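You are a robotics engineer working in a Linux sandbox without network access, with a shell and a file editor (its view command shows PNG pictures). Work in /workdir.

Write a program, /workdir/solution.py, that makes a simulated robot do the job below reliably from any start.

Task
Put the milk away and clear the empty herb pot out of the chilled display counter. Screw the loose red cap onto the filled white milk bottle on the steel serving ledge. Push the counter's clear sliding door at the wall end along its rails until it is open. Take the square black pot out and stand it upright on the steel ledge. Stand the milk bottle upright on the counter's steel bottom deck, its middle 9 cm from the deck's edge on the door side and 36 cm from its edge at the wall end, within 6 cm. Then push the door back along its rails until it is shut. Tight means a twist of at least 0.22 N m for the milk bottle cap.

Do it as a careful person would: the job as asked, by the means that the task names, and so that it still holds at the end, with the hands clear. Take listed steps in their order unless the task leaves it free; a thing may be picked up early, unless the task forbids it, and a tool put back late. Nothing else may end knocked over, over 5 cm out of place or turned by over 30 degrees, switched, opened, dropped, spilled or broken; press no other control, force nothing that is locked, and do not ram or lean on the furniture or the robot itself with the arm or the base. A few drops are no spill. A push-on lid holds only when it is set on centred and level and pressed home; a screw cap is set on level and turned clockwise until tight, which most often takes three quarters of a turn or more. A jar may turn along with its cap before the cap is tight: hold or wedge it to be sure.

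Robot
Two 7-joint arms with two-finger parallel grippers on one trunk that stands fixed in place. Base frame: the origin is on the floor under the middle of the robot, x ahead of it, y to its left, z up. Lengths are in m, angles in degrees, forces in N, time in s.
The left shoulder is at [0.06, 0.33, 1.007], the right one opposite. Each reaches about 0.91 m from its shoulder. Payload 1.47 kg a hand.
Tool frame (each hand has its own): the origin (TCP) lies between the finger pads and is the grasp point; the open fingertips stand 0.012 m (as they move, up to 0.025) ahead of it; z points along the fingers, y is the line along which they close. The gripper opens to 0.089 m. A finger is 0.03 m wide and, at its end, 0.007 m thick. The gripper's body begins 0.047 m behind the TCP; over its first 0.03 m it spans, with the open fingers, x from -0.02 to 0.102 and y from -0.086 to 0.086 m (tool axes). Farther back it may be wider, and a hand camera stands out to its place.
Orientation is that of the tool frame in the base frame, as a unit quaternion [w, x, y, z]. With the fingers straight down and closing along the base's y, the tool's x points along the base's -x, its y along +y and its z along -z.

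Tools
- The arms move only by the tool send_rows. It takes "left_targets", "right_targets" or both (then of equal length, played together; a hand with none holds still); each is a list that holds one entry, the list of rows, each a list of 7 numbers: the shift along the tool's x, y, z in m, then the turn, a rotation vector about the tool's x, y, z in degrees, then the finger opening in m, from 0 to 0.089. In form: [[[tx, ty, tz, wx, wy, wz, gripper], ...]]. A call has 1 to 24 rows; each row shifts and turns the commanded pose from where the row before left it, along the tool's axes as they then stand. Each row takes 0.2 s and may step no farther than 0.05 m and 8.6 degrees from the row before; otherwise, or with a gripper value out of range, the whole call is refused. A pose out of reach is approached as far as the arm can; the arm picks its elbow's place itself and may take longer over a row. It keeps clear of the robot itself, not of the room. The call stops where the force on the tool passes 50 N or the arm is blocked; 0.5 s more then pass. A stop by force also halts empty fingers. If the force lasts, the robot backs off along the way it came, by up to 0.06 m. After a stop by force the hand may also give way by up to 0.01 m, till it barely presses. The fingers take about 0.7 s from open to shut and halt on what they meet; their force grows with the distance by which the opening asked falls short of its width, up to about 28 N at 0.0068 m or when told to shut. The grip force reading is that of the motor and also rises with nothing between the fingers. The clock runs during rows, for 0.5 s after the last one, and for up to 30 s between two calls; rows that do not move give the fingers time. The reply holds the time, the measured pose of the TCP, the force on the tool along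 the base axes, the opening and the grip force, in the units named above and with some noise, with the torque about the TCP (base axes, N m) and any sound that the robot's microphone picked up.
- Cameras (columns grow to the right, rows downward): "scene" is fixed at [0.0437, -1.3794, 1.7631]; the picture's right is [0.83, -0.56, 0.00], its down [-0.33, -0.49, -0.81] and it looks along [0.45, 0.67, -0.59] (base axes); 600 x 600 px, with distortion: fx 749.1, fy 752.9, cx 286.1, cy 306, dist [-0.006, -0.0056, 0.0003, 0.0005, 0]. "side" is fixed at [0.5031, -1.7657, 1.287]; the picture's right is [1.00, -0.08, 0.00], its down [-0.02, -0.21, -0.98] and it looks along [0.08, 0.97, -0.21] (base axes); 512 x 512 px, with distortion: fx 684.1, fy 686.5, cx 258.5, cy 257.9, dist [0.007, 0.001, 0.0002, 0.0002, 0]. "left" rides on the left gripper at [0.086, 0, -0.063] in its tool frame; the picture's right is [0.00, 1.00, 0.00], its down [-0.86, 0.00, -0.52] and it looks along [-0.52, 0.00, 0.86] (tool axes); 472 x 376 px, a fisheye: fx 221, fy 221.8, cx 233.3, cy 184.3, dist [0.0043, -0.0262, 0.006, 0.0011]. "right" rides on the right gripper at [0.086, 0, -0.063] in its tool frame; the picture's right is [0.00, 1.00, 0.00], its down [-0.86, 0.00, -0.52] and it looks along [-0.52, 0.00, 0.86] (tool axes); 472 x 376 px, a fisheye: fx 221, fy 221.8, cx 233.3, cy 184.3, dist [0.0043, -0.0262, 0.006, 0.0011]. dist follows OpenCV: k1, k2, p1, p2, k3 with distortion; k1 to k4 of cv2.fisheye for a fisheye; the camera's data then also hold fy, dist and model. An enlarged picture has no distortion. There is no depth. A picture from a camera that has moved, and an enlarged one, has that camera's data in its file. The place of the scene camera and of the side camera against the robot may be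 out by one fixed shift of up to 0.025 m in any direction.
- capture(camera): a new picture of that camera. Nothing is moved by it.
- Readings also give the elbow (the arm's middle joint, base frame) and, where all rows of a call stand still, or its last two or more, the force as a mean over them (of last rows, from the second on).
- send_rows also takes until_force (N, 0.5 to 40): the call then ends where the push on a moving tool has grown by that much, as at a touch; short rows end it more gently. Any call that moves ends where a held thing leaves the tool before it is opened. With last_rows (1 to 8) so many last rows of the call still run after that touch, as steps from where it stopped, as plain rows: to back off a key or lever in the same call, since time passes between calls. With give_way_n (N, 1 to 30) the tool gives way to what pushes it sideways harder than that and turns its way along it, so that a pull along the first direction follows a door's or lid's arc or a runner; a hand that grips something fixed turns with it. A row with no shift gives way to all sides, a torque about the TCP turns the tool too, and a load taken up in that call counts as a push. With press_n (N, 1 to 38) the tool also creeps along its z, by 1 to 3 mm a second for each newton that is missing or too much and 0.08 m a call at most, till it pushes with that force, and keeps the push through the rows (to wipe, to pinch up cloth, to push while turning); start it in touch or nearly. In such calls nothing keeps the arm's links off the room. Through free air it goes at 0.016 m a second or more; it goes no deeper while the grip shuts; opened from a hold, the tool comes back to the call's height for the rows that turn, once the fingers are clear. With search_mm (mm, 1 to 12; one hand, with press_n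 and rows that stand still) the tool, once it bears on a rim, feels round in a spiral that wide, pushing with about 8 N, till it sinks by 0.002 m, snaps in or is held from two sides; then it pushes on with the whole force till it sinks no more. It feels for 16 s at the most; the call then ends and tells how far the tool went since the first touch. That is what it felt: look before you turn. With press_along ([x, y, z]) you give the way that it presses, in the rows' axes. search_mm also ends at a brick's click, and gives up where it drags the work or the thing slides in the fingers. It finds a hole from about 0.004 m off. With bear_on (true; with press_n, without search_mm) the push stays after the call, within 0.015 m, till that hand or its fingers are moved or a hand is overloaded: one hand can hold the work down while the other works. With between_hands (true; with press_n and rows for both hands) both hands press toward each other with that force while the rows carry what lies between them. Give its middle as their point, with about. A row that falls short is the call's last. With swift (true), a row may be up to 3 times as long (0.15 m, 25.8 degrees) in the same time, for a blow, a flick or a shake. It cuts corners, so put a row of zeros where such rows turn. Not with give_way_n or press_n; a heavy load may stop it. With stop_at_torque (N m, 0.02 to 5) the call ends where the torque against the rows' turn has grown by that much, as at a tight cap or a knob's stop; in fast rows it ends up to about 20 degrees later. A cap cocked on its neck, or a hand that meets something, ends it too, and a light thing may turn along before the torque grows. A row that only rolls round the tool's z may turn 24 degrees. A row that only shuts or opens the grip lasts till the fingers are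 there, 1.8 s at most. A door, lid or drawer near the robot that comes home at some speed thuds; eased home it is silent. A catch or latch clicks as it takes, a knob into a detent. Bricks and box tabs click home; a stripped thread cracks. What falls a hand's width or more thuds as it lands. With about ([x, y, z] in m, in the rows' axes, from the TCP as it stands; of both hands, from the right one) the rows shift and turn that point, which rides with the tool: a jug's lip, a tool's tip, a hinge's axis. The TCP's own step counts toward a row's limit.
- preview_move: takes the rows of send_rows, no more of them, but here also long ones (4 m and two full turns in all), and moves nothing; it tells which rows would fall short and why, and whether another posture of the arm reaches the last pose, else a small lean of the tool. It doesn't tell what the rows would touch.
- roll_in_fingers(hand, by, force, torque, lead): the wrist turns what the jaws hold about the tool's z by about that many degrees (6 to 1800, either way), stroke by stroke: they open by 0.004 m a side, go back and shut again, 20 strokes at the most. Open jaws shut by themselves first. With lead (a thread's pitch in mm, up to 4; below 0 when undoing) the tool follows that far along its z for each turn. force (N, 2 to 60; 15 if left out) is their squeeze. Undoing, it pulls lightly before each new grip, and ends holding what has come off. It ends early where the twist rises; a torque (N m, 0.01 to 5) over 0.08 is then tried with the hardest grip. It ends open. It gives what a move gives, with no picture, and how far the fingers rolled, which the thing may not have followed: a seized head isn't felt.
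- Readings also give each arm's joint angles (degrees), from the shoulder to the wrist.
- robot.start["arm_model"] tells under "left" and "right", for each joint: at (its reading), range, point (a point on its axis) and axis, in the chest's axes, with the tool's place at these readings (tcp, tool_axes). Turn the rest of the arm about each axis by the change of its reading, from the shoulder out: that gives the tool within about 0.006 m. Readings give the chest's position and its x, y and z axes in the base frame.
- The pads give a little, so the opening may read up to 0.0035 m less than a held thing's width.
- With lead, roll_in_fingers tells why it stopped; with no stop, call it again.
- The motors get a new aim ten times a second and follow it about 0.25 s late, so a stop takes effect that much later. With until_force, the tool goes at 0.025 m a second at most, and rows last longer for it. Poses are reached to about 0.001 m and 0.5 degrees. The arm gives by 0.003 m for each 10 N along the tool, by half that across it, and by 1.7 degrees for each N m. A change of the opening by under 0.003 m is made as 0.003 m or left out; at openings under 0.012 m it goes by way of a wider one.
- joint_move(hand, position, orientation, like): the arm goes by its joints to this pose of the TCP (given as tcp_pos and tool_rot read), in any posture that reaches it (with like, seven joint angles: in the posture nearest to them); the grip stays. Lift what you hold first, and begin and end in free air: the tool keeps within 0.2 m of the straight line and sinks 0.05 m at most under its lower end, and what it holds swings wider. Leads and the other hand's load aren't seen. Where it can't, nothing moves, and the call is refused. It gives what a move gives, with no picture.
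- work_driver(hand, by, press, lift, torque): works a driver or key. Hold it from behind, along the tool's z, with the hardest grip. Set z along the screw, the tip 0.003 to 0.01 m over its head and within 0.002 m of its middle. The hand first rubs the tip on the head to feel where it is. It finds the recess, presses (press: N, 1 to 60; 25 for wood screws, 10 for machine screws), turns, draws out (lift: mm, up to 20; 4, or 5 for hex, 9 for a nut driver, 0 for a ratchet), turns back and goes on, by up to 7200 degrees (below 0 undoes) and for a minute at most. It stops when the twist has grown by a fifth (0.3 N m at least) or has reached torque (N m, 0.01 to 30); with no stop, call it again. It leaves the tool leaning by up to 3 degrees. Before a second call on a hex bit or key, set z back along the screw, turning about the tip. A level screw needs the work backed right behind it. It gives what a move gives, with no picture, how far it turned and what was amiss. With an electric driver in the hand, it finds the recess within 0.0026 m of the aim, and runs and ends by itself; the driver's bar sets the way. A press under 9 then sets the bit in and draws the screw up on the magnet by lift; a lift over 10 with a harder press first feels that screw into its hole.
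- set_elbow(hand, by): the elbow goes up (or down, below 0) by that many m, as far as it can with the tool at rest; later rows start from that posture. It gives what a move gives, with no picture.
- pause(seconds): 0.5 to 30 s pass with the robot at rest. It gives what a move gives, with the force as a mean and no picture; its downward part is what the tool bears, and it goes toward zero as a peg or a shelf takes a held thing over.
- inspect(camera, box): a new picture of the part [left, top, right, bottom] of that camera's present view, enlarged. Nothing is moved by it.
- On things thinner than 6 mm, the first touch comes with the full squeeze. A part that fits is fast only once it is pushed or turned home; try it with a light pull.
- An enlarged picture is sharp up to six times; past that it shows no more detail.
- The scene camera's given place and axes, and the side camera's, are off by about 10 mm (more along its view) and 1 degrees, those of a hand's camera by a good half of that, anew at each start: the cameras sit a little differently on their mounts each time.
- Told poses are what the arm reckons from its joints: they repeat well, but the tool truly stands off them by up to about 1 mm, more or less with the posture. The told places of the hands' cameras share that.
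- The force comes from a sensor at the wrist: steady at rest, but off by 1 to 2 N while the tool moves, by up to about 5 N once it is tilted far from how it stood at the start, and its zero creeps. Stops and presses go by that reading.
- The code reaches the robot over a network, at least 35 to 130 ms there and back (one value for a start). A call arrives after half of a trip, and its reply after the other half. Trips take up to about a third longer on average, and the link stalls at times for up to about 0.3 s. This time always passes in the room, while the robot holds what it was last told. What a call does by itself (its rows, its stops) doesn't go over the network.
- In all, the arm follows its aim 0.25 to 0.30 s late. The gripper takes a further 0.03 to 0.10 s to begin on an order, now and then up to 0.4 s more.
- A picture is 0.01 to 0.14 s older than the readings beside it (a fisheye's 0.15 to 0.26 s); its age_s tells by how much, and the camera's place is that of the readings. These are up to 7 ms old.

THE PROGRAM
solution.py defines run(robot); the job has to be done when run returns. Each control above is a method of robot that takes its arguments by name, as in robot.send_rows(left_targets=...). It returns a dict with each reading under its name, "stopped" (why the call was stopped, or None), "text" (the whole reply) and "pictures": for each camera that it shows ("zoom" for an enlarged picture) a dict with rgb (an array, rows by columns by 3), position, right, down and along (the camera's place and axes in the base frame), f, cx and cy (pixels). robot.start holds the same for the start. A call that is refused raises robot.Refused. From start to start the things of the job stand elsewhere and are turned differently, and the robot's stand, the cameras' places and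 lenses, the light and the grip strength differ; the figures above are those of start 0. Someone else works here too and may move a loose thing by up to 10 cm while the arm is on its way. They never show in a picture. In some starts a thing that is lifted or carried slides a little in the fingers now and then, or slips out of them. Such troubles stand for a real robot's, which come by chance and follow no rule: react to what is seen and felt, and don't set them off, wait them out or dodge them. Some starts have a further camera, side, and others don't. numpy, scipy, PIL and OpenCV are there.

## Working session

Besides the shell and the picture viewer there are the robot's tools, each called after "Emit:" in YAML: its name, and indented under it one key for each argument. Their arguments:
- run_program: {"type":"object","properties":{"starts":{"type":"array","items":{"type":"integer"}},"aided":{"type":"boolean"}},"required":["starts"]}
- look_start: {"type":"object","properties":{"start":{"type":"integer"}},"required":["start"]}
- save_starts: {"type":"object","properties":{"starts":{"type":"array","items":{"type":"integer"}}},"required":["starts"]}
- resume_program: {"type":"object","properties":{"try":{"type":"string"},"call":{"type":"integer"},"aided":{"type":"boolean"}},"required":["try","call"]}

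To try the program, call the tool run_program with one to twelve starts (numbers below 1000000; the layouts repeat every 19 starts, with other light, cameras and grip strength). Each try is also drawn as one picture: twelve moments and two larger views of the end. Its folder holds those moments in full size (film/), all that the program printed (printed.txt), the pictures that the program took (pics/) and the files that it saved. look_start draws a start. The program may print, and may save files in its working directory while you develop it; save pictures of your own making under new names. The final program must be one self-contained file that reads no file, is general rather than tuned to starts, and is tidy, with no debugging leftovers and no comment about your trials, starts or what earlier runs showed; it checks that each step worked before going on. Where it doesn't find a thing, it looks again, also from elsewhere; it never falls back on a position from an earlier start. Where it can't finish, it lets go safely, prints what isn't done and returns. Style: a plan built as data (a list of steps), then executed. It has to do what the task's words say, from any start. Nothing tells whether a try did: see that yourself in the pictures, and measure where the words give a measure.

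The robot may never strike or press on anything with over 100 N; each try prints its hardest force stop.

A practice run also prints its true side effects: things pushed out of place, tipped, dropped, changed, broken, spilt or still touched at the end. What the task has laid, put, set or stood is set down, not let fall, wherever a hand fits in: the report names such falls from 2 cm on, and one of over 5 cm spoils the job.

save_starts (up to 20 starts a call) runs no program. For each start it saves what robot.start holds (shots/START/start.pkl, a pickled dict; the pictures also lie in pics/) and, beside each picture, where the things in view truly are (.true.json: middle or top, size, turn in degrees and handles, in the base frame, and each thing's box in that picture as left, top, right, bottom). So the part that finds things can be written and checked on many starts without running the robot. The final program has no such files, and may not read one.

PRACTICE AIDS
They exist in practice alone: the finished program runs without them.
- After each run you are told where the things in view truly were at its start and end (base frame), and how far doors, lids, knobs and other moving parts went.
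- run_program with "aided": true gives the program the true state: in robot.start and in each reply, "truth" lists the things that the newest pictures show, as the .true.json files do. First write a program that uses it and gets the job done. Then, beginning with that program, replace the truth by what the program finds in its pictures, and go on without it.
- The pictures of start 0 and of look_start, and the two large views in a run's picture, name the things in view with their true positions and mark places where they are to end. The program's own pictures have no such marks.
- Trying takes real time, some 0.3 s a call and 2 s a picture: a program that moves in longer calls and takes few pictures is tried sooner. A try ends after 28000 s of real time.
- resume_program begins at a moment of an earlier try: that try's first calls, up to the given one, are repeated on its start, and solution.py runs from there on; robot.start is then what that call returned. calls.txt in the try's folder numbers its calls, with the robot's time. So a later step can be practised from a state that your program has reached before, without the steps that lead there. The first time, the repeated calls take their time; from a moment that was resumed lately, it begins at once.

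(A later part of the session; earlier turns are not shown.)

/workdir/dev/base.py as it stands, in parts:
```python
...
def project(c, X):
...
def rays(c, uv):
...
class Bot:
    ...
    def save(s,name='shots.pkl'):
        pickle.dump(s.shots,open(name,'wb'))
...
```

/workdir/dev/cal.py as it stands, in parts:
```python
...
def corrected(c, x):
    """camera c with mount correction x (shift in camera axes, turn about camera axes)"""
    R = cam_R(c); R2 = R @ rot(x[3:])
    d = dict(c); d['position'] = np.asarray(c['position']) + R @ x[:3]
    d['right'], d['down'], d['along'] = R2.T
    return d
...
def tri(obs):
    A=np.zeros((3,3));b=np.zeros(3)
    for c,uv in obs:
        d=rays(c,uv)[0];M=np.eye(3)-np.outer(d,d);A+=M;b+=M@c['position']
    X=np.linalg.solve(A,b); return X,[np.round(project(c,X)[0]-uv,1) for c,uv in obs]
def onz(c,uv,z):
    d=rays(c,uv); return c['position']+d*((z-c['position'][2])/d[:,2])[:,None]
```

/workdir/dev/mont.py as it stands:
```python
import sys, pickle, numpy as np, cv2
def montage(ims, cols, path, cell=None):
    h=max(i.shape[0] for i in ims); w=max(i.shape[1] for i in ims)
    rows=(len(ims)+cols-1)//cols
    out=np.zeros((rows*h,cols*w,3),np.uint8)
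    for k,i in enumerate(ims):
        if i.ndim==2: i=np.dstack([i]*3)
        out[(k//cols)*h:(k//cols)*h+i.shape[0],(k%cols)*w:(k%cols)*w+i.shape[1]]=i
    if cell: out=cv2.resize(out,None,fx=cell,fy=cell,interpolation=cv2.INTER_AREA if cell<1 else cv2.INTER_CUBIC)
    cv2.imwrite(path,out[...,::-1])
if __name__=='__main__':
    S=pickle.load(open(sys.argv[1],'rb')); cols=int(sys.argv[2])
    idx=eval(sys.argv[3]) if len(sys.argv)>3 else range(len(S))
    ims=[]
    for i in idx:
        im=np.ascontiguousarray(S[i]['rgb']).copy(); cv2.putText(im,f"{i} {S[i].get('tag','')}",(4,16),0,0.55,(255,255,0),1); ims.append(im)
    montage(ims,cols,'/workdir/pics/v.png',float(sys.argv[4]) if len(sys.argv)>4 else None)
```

```bash
cd /workdir; grep -v '^\[\]' runs/004_start0/printed.txt | head -26 | cut -c1-170;  python3 dev/mont.py runs/004_start0/shots.pkl 4 "[1,2,3,4,7,9,11,13,15,16,18,21]" 0.9
```

```text
75.9 None [1.6, -0.4, 4.6] [-0.2, -0.04, 0.33] [0.09, 0.03, -0.3] 157.5 []
77.1 None [1.4, -0.1, 4.0] [-0.18, -0.07, 0.38] [0.11, 0.07, -0.38] 162.8 []
78.4 None [1.5, -1.0, 4.4] [-0.12, 0.08, 0.53] [0.06, -0.05, -0.49] 168.5 []
79.7 None [2.4, -0.2, 4.8] [-0.14, 0.04, 1.02] [0.1, 0.03, -1.01] 173.6 []
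t=81.8 right -> [ 0.5585 -0.0416  0.9512] err [0.2 0.3 0.4] 0.2deg F [0.2, 0.0, 0.1] T [-0.01, 0.03, -0.01] w 0.0706 q [173.5, -27.8, -134.0, 91.5, -21.3, 69.6, 173.8] st
t=83.5 right -> [ 0.5587 -0.0413  1.0716] err [-1.3 -1.4 -3.3] 1.7deg F [0.2, 0.3, 0.2] T [-0.04, 0.04, -0.01] w 0.0706 q [175.0, -27.0, -130.3, 73.6, -20.5, 88.1, 173.9]
t=85.2 left -> [ 0.5579 -0.0427  0.7901] err [-0.1  0.   0. ] 0.0deg F [-0.4, 0.0, -0.1] T [0.01, -0.03, 0.02] w 0.0889 q [52.5, 42.5, -21.3, 126.2, 164.9, 75.6, -162.8] 
t=86.7 left -> [0.4815 0.0493 0.8008] err [ 0.2 -1.3  0.1] 0.1deg F [-0.2, -0.3, 0.0] T [0.01, -0.02, 0.03] w 0.0889 q [50.7, 32.7, -25.7, 148.9, 157.9, 88.9, -167.0] sto
t=88.5 left -> [0.4815 0.0993 1.0008] err [-0.7  1.9 -0.3] 0.2deg F [-0.4, -0.1, 0.3] T [0.05, 0.01, 0.05] w 0.0889 q [51.1, -18.7, -35.1, 154.6, 135.0, 46.5, -161.1] sto
t=91.0 right -> [ 0.45 -0.35  1.1 ] err [ 0.2  0.4 -0.1] 0.3deg F [0.0, -0.4, 0.3] T [0.05, 0.01, 0.0] w 0.0706 q [138.9, 20.1, -149.2, 112.1, 10.4, 85.3, 119.3] stop Non
t=96.2 J right -> [ 0.5 -0.4  1.1] got [0.5002, -0.3995, 1.1] q [145.2, 34.7, -167.5, 144.0, 67.3, 43.8, -82.6] like {'like': [151.18212334757587, 34.05226985814507, -172
t=101.1 J left -> [0.6413 0.283  1.008 ] got [0.6414, 0.2824, 1.008] q [22.5, 4.4, -27.0, 138.5, -32.1, -25.5, 23.7] like {'like': [24.558921169015218, 4.69396925383476, 
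t=106.1 left -> [0.7266 0.268  0.958 ] err [-0.3 -0.9 -0.4] 0.5deg F [-0.4, 0.1, 0.1] T [-0.01, -0.04, -0.03] w 0.0497 q [16.5, 25.0, -21.2, 119.8, -34.1, -28.5, 32.2] st
t=108.0 left -> [0.7263 0.2671 0.9576] err [ 0.2  1.1 -0.1] 1.3deg F [1.7, 0.5, 0.1] T [-0.74, 0.16, 0.39] w 0.0112 q [16.2, 25.1, -21.0, 119.9, -33.6, -29.0, 32.9] stop 
t=109.3 left -> [0.7266 0.238  0.958 ] err [ 0.   0.5 -0.5] 0.4deg F [2.2, 1.9, 1.2] T [-0.8, 0.62, 0.24] w 0.0119 q [23.1, 25.4, -23.7, 120.4, -26.8, -27.8, 28.8] stop N
t=110.7 left -> [0.7266 0.168  0.958 ] err [-0.5  0.2 -0.7] 0.6deg F [2.7, 1.6, -0.1] T [-0.84, 0.03, 0.45] w 0.0137 q [27.8, 27.2, -21.9, 117.9, -24.0, -27.2, 26.9] stop
t=112.6 left -> [0.7266 0.068  0.958 ] err [-0.9  1.  -0.5] 0.5deg F [3.4, 2.0, 1.8] T [-0.89, -0.22, 0.65] w 0.0158 q [25.8, 30.7, -12.4, 109.7, -29.7, -23.6, 28.3] stop
t=114.1 left -> [ 0.7266 -0.002   0.958 ] err [-1.  -0.1 -0.3] 0.5deg F [4.2, 2.2, 2.4] T [-0.92, -0.14, 0.65] w 0.0173 q [24.1, 34.9, -4.7, 101.6, -32.9, -19.2, 28.9] st
t=116.2 left -> [ 0.7256 -0.0021  0.9577] err [-0.1 -0.1  0. ] 0.2deg F [-0.2, 0.3, -0.2] T [-0.02, -0.05, -0.05] w 0.05 q [23.6, 34.9, -4.0, 101.5, -33.3, -18.9, 29.0] s
t=117.5 left -> [0.6661 0.0331 0.998 ] err [-3.1 -0.2 -3.2] 2.2deg F [-0.1, 0.8, -0.3] T [-0.05, -0.06, -0.11] w 0.05 q [22.9, 19.2, -4.7, 118.2, -36.5, -19.1, 28.4] stop
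t=119.5 left -> [0.55 0.25 1.05] err [ 0.4 -0.7 -0.2] 0.5deg F [-0.2, 0.2, -0.4] T [-0.01, -0.1, -0.03] w 0.0889 q [21.6, -19.5, -7.9, 155.2, 16.0, -16.9, -15.5] stop Non
t=122.9 right -> [ 0.6638 -0.0313  1.018 ] err [-0.5  0.8  0. ] 0.3deg F [0.8, 0.3, 0.0] T [-0.02, 0.07, 0.0] w 0.0504 q [93.4, 41.3, -74.4, 108.6, 111.8, 21.2, -78.1] st
t=127.3 right -> [ 0.7266 -0.002   0.958 ] err [-0.9  0.3  0.1] 0.1deg F [1.2, 0.1, -0.1] T [0.0, 0.07, 0.03] w 0.0504 q [78.1, 55.6, -65.1, 93.3, 119.1, 23.8, -76.3] sto
t=128.9 right -> [ 0.7257 -0.0017  0.9581] err [ 3.  -4.6  0.1] 1.4deg F [5.0, -2.3, -0.1] T [0.54, 0.63, -0.21] w 0.0151 q [77.6, 55.4, -65.0, 93.2, 119.2, 23.9, -75.5] 
t=132.0 right -> [ 0.7266 -0.242   0.958 ] err [0.2 6.  0.2] 0.8deg F [-2.0, 2.5, -4.9] T [0.62, 0.59, -0.26] w 0.0122 q [72.6, 48.9, -73.9, 111.1, 126.0, 30.8, -89.2] st
t=135.1 right -> [ 0.7266 -0.292   0.958 ] err [ 0.1 18.9  0.3] 1.9deg F [-1.0, 1.5, 0.5] T [0.65, 0.28, -0.35] w 0.0115 q [69.4, 48.1, -75.4, 113.2, 127.4, 36.7, -92.1] 
```

View /workdir/pics/v.png

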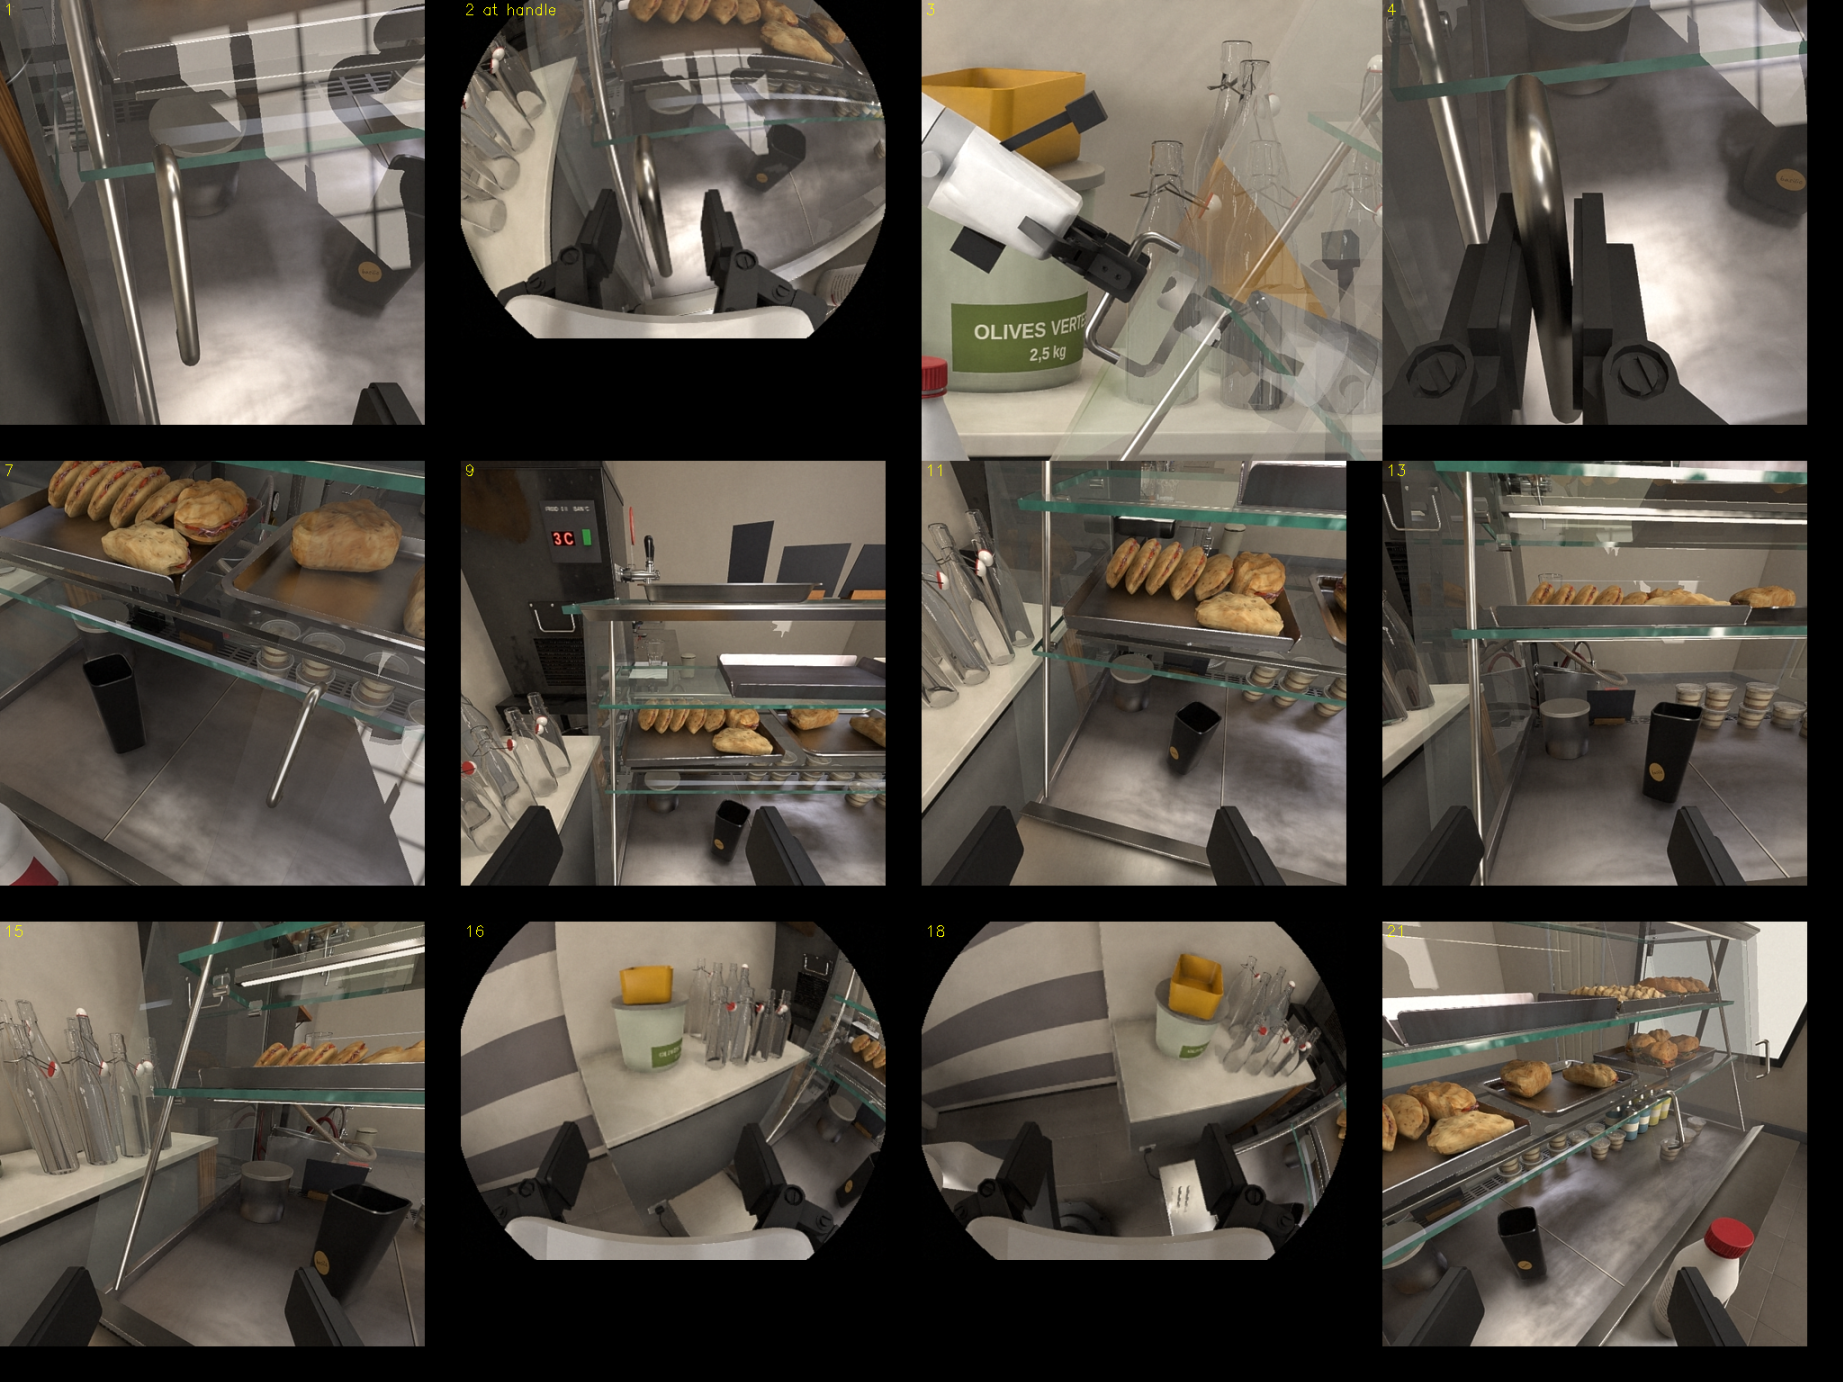

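```bash
cd /workdir/dev; cat >> cal.py <<'E'
def redness(rgb):
    f = cv2.GaussianBlur(rgb.astype(np.float32),(0,0),0.8)
    return (f[...,0]-np.maximum(f[...,1],f[...,2]))/(f[...,0]+np.maximum(f[...,1],f[...,2])+20)
def outline(c, near):
    m=(redness(c['rgb'])>0.2).astype(np.uint8)
    cs=[k[:,0].astype(float) for k in cv2.findContours(m,cv2.RETR_EXTERNAL,cv2.CHAIN_APPROX_NONE)[0] if len(k)>150]
    u=project(c,near)[0]
    k=min(cs,key=lambda k:np.linalg.norm(k.mean(0)-u))
    hull=cv2.convexHull(k.astype(np.float32))
    d=np.array([cv2.pointPolygonTest(hull,tuple(p),True) for p in k])
    return k[d<1.2][::4]
def gap(c,uv,xy,prof):
    d=rays(c,uv); z,r=np.array(prof).T
    t=(z[None]-c['position'][2])/d[:,2:3]
    P=c['position'][:2]+t[...,None]*d[:,None,:2]
    return (np.linalg.norm(P-xy,axis=2)-r).min(1)
E
python3 - <<'E'
from cal import *
S=pickle.load(open('../runs/003_start0/shots.pkl','rb'))
C=np.array([0.55,-0.25,0.72]);M=np.array([0.558,-0.043,0.924])
obs=[(s,s['tag'],outline(s,C if s['tag']=='cap' else M)) for s in S if s['tag'] in('cap','mouth')]
def res(x):
    o=[]
    for s,t,uv in obs:
        c=corrected(s,x[:6] if s['cam']=='left' else x[6:12])
        if t=='cap': o.append(gap(c,uv,x[12:14],[(z,x[16]) for z in np.linspace(0.711,0.7255,8)]))
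        else: o.append(gap(c,uv,x[14:16],[(x[18]+dz,x[17]) for dz in (-0.001,0,0.001)]))
    return np.concatenate(o)*1000
x=np.r_[np.zeros(12),C[:2],M[:2],0.021,0.0225,0.924]
r=least_squares(res,x,x_scale=0.01); r=least_squares(res,r.x,loss='cauchy',f_scale=0.3,x_scale=0.01); x=r.x
print((x[:3]*1e3).round(1),np.degrees(x[3:6]).round(2),(x[6:9]*1e3).round(1),np.degrees(x[9:12]).round(2),x[12:].round(4),np.median(abs(r.fun)))
np.save('x0.npy',x)
E
python3 - <<'E'
import pickle,cv2,numpy as np,sys
sys.path.insert(0,'.')
from mont import montage
S=pickle.load(open('../runs/004_start0/shots.pkl','rb'))
ims=[]
for i in (9,11,13,15):
    im=cv2.resize(S[i]['rgb'],None,fx=2,fy=2,interpolation=cv2.INTER_CUBIC); im=(255*(im/255.)**0.7).astype(np.uint8)
    ims.append(cv2.copyMakeBorder(im,0,56,0,56,0))
montage(ims,2,'../pics/v.png')
E
```

```text
[4.8 4.7 3.5] [-0.46  0.49 -1.24] [-3.4 -0.9  4.4] [ 0.54  0.26 -0.81] [ 0.5532 -0.2492  0.5562 -0.0431  0.0208  0.0205  0.9264] 0.16448128831030376
```

View /workdir/pics/v.png

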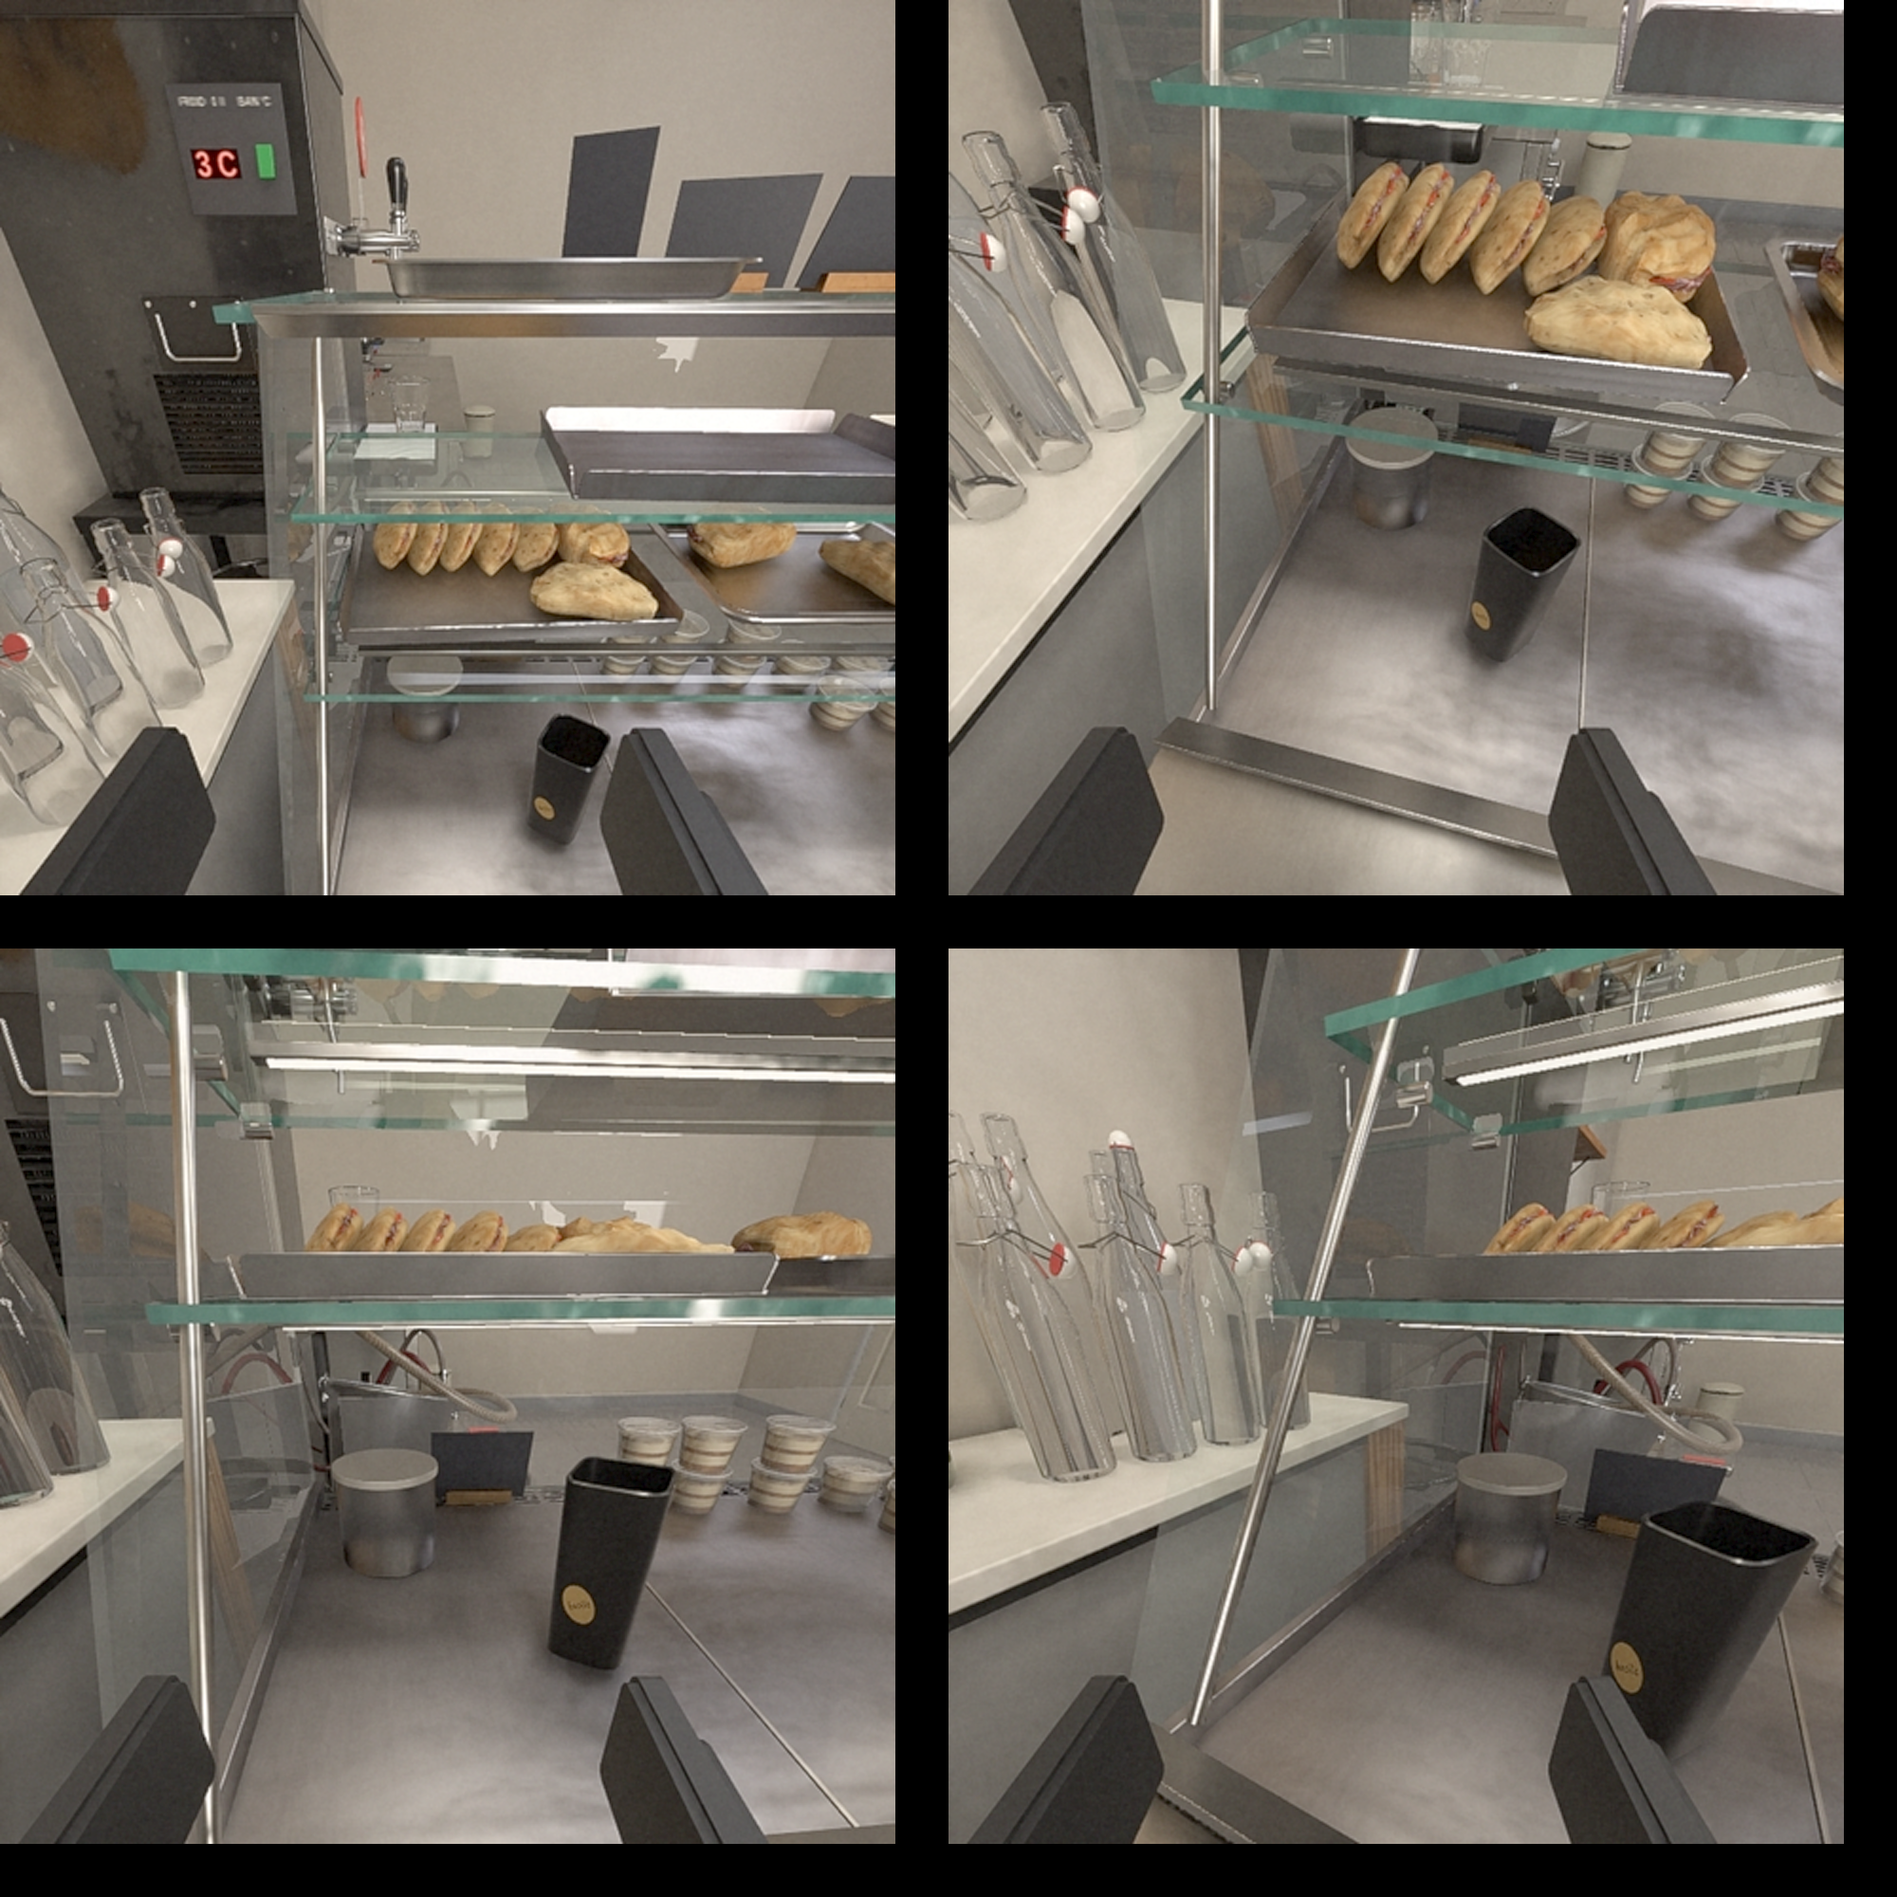

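```bash
cd /workdir/dev; cat > t1.py <<'E'
from cal import *
from mont import montage
S=pickle.load(open('../runs/003_start0/shots.pkl','rb'))
C=np.array([0.55,-0.25,0.72]);M=np.array([0.558,-0.043,0.924])
obs=[(s,s['tag'],outline(s,C if s['tag']=='cap' else M)) for s in S if s['tag'] in('cap','mouth')]
def parts(x):
    o=[]
    for s,t,uv in obs:
        c=corrected(s,x[:6] if s['cam']=='left' else x[6:12])
        if t=='cap': o.append(gap(c,uv,x[12:14],[(z,x[16]) for z in np.linspace(0.711,0.7255,8)]))
        else: o.append(gap(c,uv,x[14:16],[(x[18]+dz,x[17]) for dz in (-0.001,0,0.001)]))
    return o
x0=np.r_[np.zeros(12),C[:2],M[:2],0.021,0.0225,0.924]
for w in (0,1e4):
    res=lambda x: np.r_[np.concatenate(parts(x))*1000, w*(x[12:16]-x0[12:16])*10]
    r=least_squares(res,x0,x_scale=0.01); r=least_squares(res,r.x,loss='soft_l1',f_scale=0.3,x_scale=0.01); x=r.x
    print((x[:3]*1e3).round(1),np.degrees(x[3:6]).round(2),(x[6:9]*1e3).round(1),np.degrees(x[9:12]).round(2),x[12:].round(4),np.median(abs(r.fun)))
    for s,t,uv in obs:
        c=corrected(s,x[:6] if s['cam']=='left' else x[6:12])
        f=(lambda p:gap(c,uv,p[:2],[(z,p[2]) for z in np.linspace(0.711,0.7255,8)])) if t=='cap' else (lambda p:gap(c,uv,p[:2],[(x[18]+dz,p[2]) for dz in (-0.001,0,0.001)]))
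        q=least_squares(lambda p:1000*f(p),np.r_[x[12:14] if t=='cap' else x[14:16],0.021],loss='soft_l1',f_scale=0.2)
        print(s['cam'],t,len(uv),(q.x*1000).round(1),np.median(abs(q.fun)).round(2))
ims=[]
for s,t,uv in obs[:6]:
    im=s['rgb'].copy()
    for u in uv: cv2.circle(im,tuple(int(a) for a in u),1,(0,255,0),-1)
    ims.append(im)
montage(ims,3,'../pics/v.png',0.8)
E
python3 t1.py
```

```text
[4.7 4.8 3.5] [-0.45  0.51 -1.25] [-3.1 -0.8  4.3] [ 0.55  0.23 -0.89] [ 0.5533 -0.2491  0.5562 -0.0432  0.0208  0.0204  0.9267] 0.18277862672902087
left cap 97 [ 553.  -248.8   21. ] 0.29
left mouth 71 [556.  -42.8  20.4] 0.07
left cap 92 [ 553.4 -249.2   20.7] 0.12
left mouth 65 [556.2 -43.1  20.5] 0.08
left cap 98 [ 553.1 -249.1   20.7] 0.12
left mouth 87 [556.2 -43.   20.4] 0.06
right cap 93 [ 553.4 -249.3   21.1] 0.25
right mouth 71 [556.4 -43.9  20.4] 0.06
right cap 92 [ 553.3 -249.2   20.9] 0.13
right mouth 74 [556.  -43.1  20.4] 0.05
right cap 98 [ 553.4 -249.4   20.7] 0.13
right mouth 85 [556.3 -43.7  20.4] 0.05
[6.6 3.5 2.3] [-0.69 -0.19 -0.14] [-1.2 -2.4  3.1] [ 0.31 -0.44  0.25] [ 0.55   -0.25    0.558  -0.043   0.0209  0.0207  0.9247] 0.20261035988629675
left cap 97 [ 549.7 -249.7   21.1] 0.29
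left mouth 71 [558.  -42.7  20.7] 0.06
left cap 92 [ 550.  -249.9   20.7] 0.12
left mouth 65 [558.  -42.9  20.7] 0.08
left cap 98 [ 550.  -250.    20.8] 0.12
left mouth 87 [558.  -42.8  20.7] 0.06
right cap 93 [ 549.9 -250.    21.1] 0.25
right mouth 71 [558.2 -43.8  20.7] 0.06
right cap 92 [ 550.  -250.3   21. ] 0.13
right mouth 74 [557.8 -43.1  20.6] 0.05
right cap 98 [ 550.4 -250.2   20.8] 0.13
right mouth 85 [558.2 -43.6  20.7] 0.05
```

View /workdir/pics/v.png

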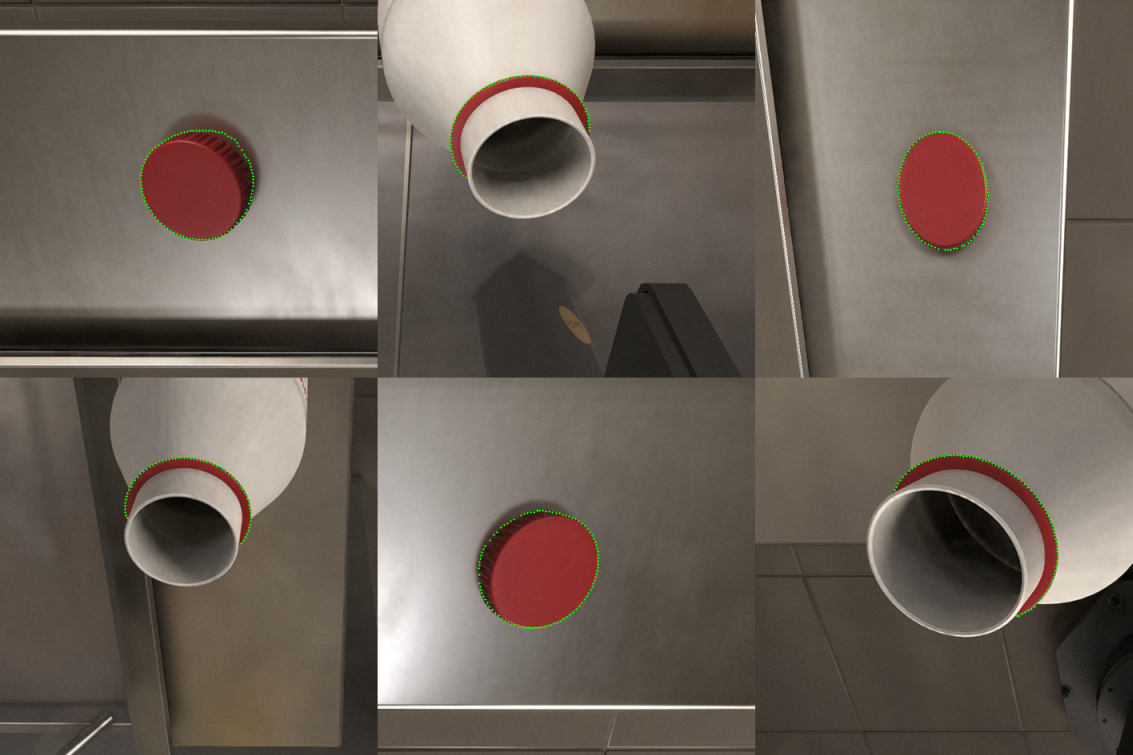

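```bash
cd /workdir/dev; cat > t2.py <<'E'
from cal import *
from mont import montage
XL=np.r_[np.array([6.6,3.5,2.3])/1e3,np.radians([-0.69,-0.19,-0.14])]; XR=np.r_[np.array([-1.2,-2.4,3.1])/1e3,np.radians([0.31,-0.44,0.25])]
S=[corrected(s,XL if s['cam']=='left' else XR) if s['cam'] in('left','right') else s for s in pickle.load(open('../runs/004_start0/shots.pkl','rb'))]
S2=[corrected(s,XL) for s in pickle.load(open('../runs/002_start0/shots.pkl','rb'))]
off={9:(0,0),11:(1000,0),13:(0,1000),15:(1000,1000)}
def P(i,u,v): return S[i],(np.array([u,v])*2000/1932-off[i])/2-0.25
if __name__=='__main__':
  for n,o in {'shelf1 top':[(9,310,707),(11,1203,404),(13,149,1327),(15,1297,1325)],'shelf1 bot':[(13,151,1348),(11,1205,415),(9,310,714)],
 'shelf2 top':[(9,297,523),(11,1172,84),(15,1350,1037)],'shelf2 bot':[(9,298,532),(11,1177,104),(13,117,987),(15,1351,1058)],
 'post low':[(11,1233,722),(15,1218,1755)],'rail back':[(11,1199,732),(15,1172,1752)],'light2':[(13,272,1083),(15,1485,1100)],'light1':[(13,288,1354),(15,1426,1350)],
 'tin':[(9,433,685),(11,1417,447),(13,392,1493),(15,1539,1500)],'table':[(9,299,591),(15,1434,1429)],'sticker':[(9,554,823),(11,1508,627),(13,589,1634),(15,1657,1697)]}.items():
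    X,e=tri([P(*a) for a in o]); print(n,X.round(4),np.abs(e).max())
  def ony(c,uv,y):
    d=rays(c,uv)[0]; return c['position']+d*(y-c['position'][1])/d[1]
  print('top glass',ony(*P(9,219,312),0.298).round(3),ony(*P(9,260,318),0.29).round(3),ony(*P(9,263,343),0.29).round(3))
  for a in [(15,1440,966),(15,1330,1360),(15,1218,1755)]: print('post',ony(*P(*a),0.278).round(3))
  for i,u,v in ((5,135,376),(5,140,261),(1,379,104),(1,365,235)): print('ledge',onz(S2[i],[u,v],0.71).round(4))
  print('rail',tri([P(11,1199,732),(S2[5],[141,238]),(S2[7],[76,386]),(S2[1],[364,260])]))
  print('rail front',tri([P(11,1177,756),(S2[5],[138,256]),(S2[7],[62,407]),(S2[1],[365,243])]))
  ims=[]
  for s in (S[16],S[18]):
    im=cv2.resize(s['rgb'],None,fx=2,fy=2,interpolation=cv2.INTER_CUBIC); ims.append(im)
  for s,(u,v) in ((S2[5],(100,220)),(S2[1],(325,215)),(S2[7],(50,360)),(S[11],(95,365))):
    im=cv2.resize(s['rgb'][v:v+60,u:u+78],None,fx=6,fy=6,interpolation=cv2.INTER_CUBIC); ims.append((255*(im/255.)**0.6).astype(np.uint8))
  top=np.hstack(ims[:2]); bot=np.hstack(ims[2:]); bot=cv2.copyMakeBorder(bot,0,0,0,top.shape[1]-bot.shape[1],0)
  cv2.imwrite('../pics/v.png',np.vstack([top,bot])[...,::-1])
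E
python3 t2.py
```

```text
shelf1 top [0.8109 0.3127 0.9348] 1.0
shelf1 bot [0.8103 0.3139 0.927 ] 1.1
shelf2 top [0.8857 0.3174 1.0736] 0.5
shelf2 bot [0.886  0.3179 1.0658] 0.8
post low [0.6779 0.3004 0.6986] 0.9
rail back [0.6603 0.3233 0.7039] 2.5
light2 [0.9624 0.2665 1.0578] 0.7
light1 [0.8883 0.2668 0.9182] 0.0
tin [1.0125 0.2086 0.7861] 1.0
table [1.2757 0.4583 0.7813] 0.2
sticker [0.8264 0.0673 0.7382] 0.4
top glass [0.769 0.298 1.225] [0.803 0.29  1.221] [0.8  0.29 1.21]
post [0.917 0.278 1.102]
post [0.795 0.278 0.918]
post [0.666 0.278 0.723]
ledge [[0.4898 0.3212 0.71  ]]
ledge [[0.6277 0.3223 0.71  ]]
ledge [[0.4914 0.3227 0.71  ]]
ledge [[0.6305 0.3247 0.71  ]]
rail (array([0.65692976, 0.32304651, 0.71132567]), [array([-1. , -1.2]), array([-0.7, -0. ]), array([-0.1, -1.1]), array([-3.1, -2.9])])
rail front (array([0.62763744, 0.32086741, 0.72600619]), [array([-0.3, -1.1]), array([0.5, 0.7]), array([-0.6, -0.7]), array([-1. , -1.4])])
```

View /workdir/pics/v.png

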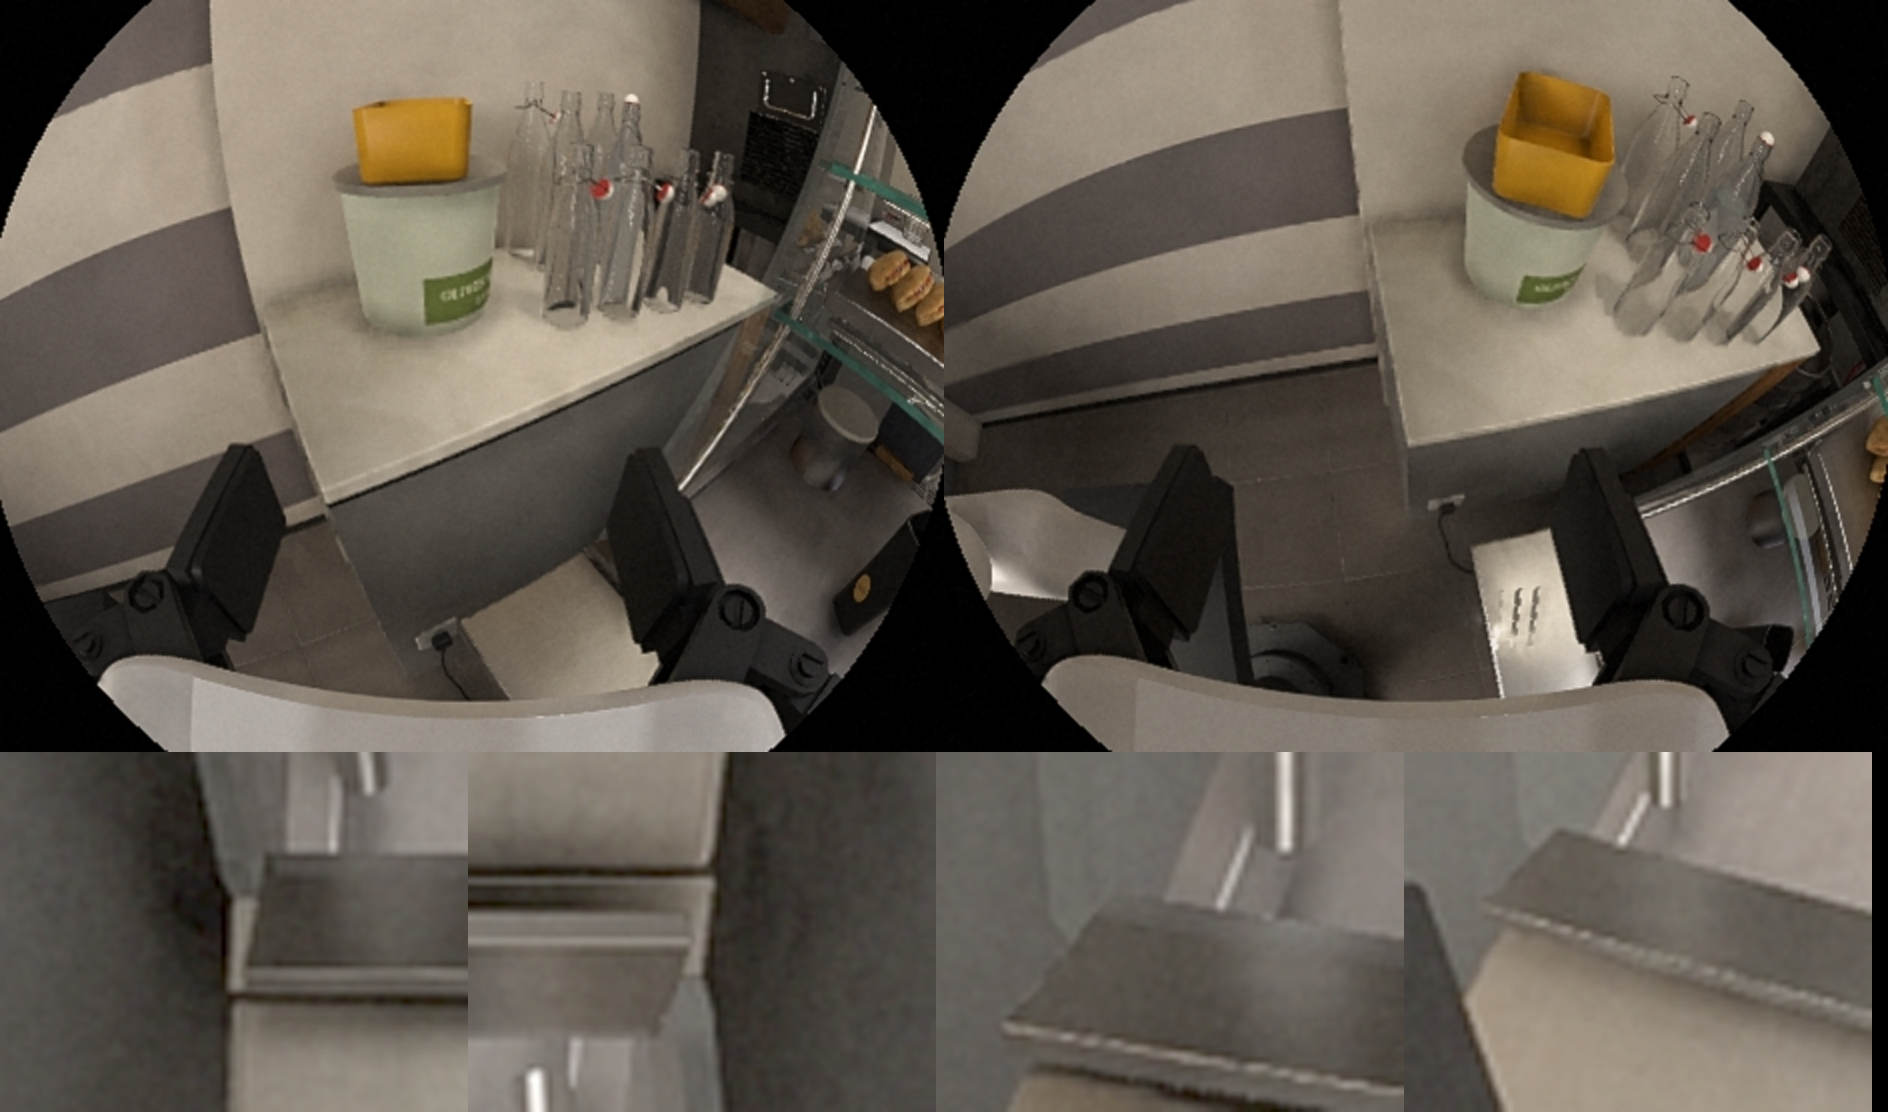

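```bash
cd /workdir/dev; cat > t3.py <<'E'
from t2 import *
def Q(a,b): return [(S[16],np.array(a)/2),(S[18],(np.array(b)-[944,0])/2)]
for n,o in {'table near':Q((328,503),(1409,446)),'table back':Q((265,305),(1372,228)),'box fl':Q((354,108),(1496,140)),'box fr':Q((470,100),(1612,165)),'stopper':Q((601,188),(1702,243)),'b top':Q((534,84),(1680,80)),'label':Q((423,280),(1525,282)),'plug':Q((442,640),(1446,509))}.items():
    X,e=tri(o); print(n,X.round(3),np.abs(e).max())
def ony(c,uv,y):
    d=rays(c,uv)[0]; return c['position']+d*(y-c['position'][1])/d[1]
for y in (0.315,0.32,0.325,0.33): print('top glass',y,ony(*P(9,219,312),y).round(3),ony(*P(9,219,328),y).round(3),ony(*P(9,260,318),y).round(3),ony(*P(9,263,343),y).round(3))
for a in [(15,1440,966),(15,1330,1360),(15,1218,1755)]: print('post',ony(*P(*a),0.30).round(3))
L=[]
def seg(a,b,col=(255,0,255)): L.append((np.linspace(a,b,40),col))
for x,z in ((0.49,0.71),(0.628,0.726),(0.658,0.709),(0.81,0.931),(0.886,1.07),(0.875,1.238)): seg((x,-0.947,z),(x,0.323,z))
for y in (-0.947,0.323): seg((0.49,y,0.71),(0.63,y,0.71))
u=np.array([0.447,0,0.894]);n=np.array([-0.894,0,0.447])
for dy in (0,-0.54):
    H=np.array([0.726,0.268+dy,0.941]); seg(H-0.05*u,H+0.05*u,(0,255,0))
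    for s in(-1,1): seg(H+s*0.05*u,H+s*0.05*u-0.03*n,(0,255,0))
seg((0.678,0.30,0.70),(0.945,0.30,1.22),(255,255,0));seg((0.678,-0.924,0.70),(0.945,-0.924,1.22),(255,255,0))
ims=[]
for s in (S[0],S[1],S[6],S[7],S[8],S[20]):
    k=1.4; im=cv2.resize(s['rgb'],None,fx=k,fy=k,interpolation=cv2.INTER_CUBIC)
    for X,col in L:
        for p in project(s,X):
            if np.abs(p).max()<1e4: cv2.circle(im,(int((p[0]+.5)*k),int((p[1]+.5)*k)),1,col,-1)
    ims.append(im[:560])
montage(ims,3,'../pics/v.png')
E
python3 t3.py
```

```text
table near [0.432 0.463 0.758] 0.1
table back [0.434 0.823 0.795] 0.7
box fl [0.553 0.646 1.067] 1.2
box fr [0.66  0.599 1.069] 0.3
stopper [0.842 0.583 0.964] 0.0
b top [0.913 0.819 1.09 ] 0.3
label [0.608 0.611 0.874] 0.1
plug [0.52  0.454 0.255] 0.6
top glass 0.315 [0.814 0.315 1.223] [0.809 0.315 1.216] [0.883 0.315 1.217] [0.88  0.315 1.203]
top glass 0.32 [0.827 0.32  1.223] [0.822 0.32  1.216] [0.899 0.32  1.216] [0.896 0.32  1.202]
top glass 0.325 [0.841 0.325 1.222] [0.835 0.325 1.215] [0.916 0.325 1.215] [0.912 0.325 1.2  ]
top glass 0.33 [0.854 0.33  1.222] [0.848 0.33  1.214] [0.932 0.33  1.215] [0.928 0.33  1.199]
post [0.959 0.3   1.12 ]
post [0.823 0.3   0.915]
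post [0.679 0.3   0.699]
```

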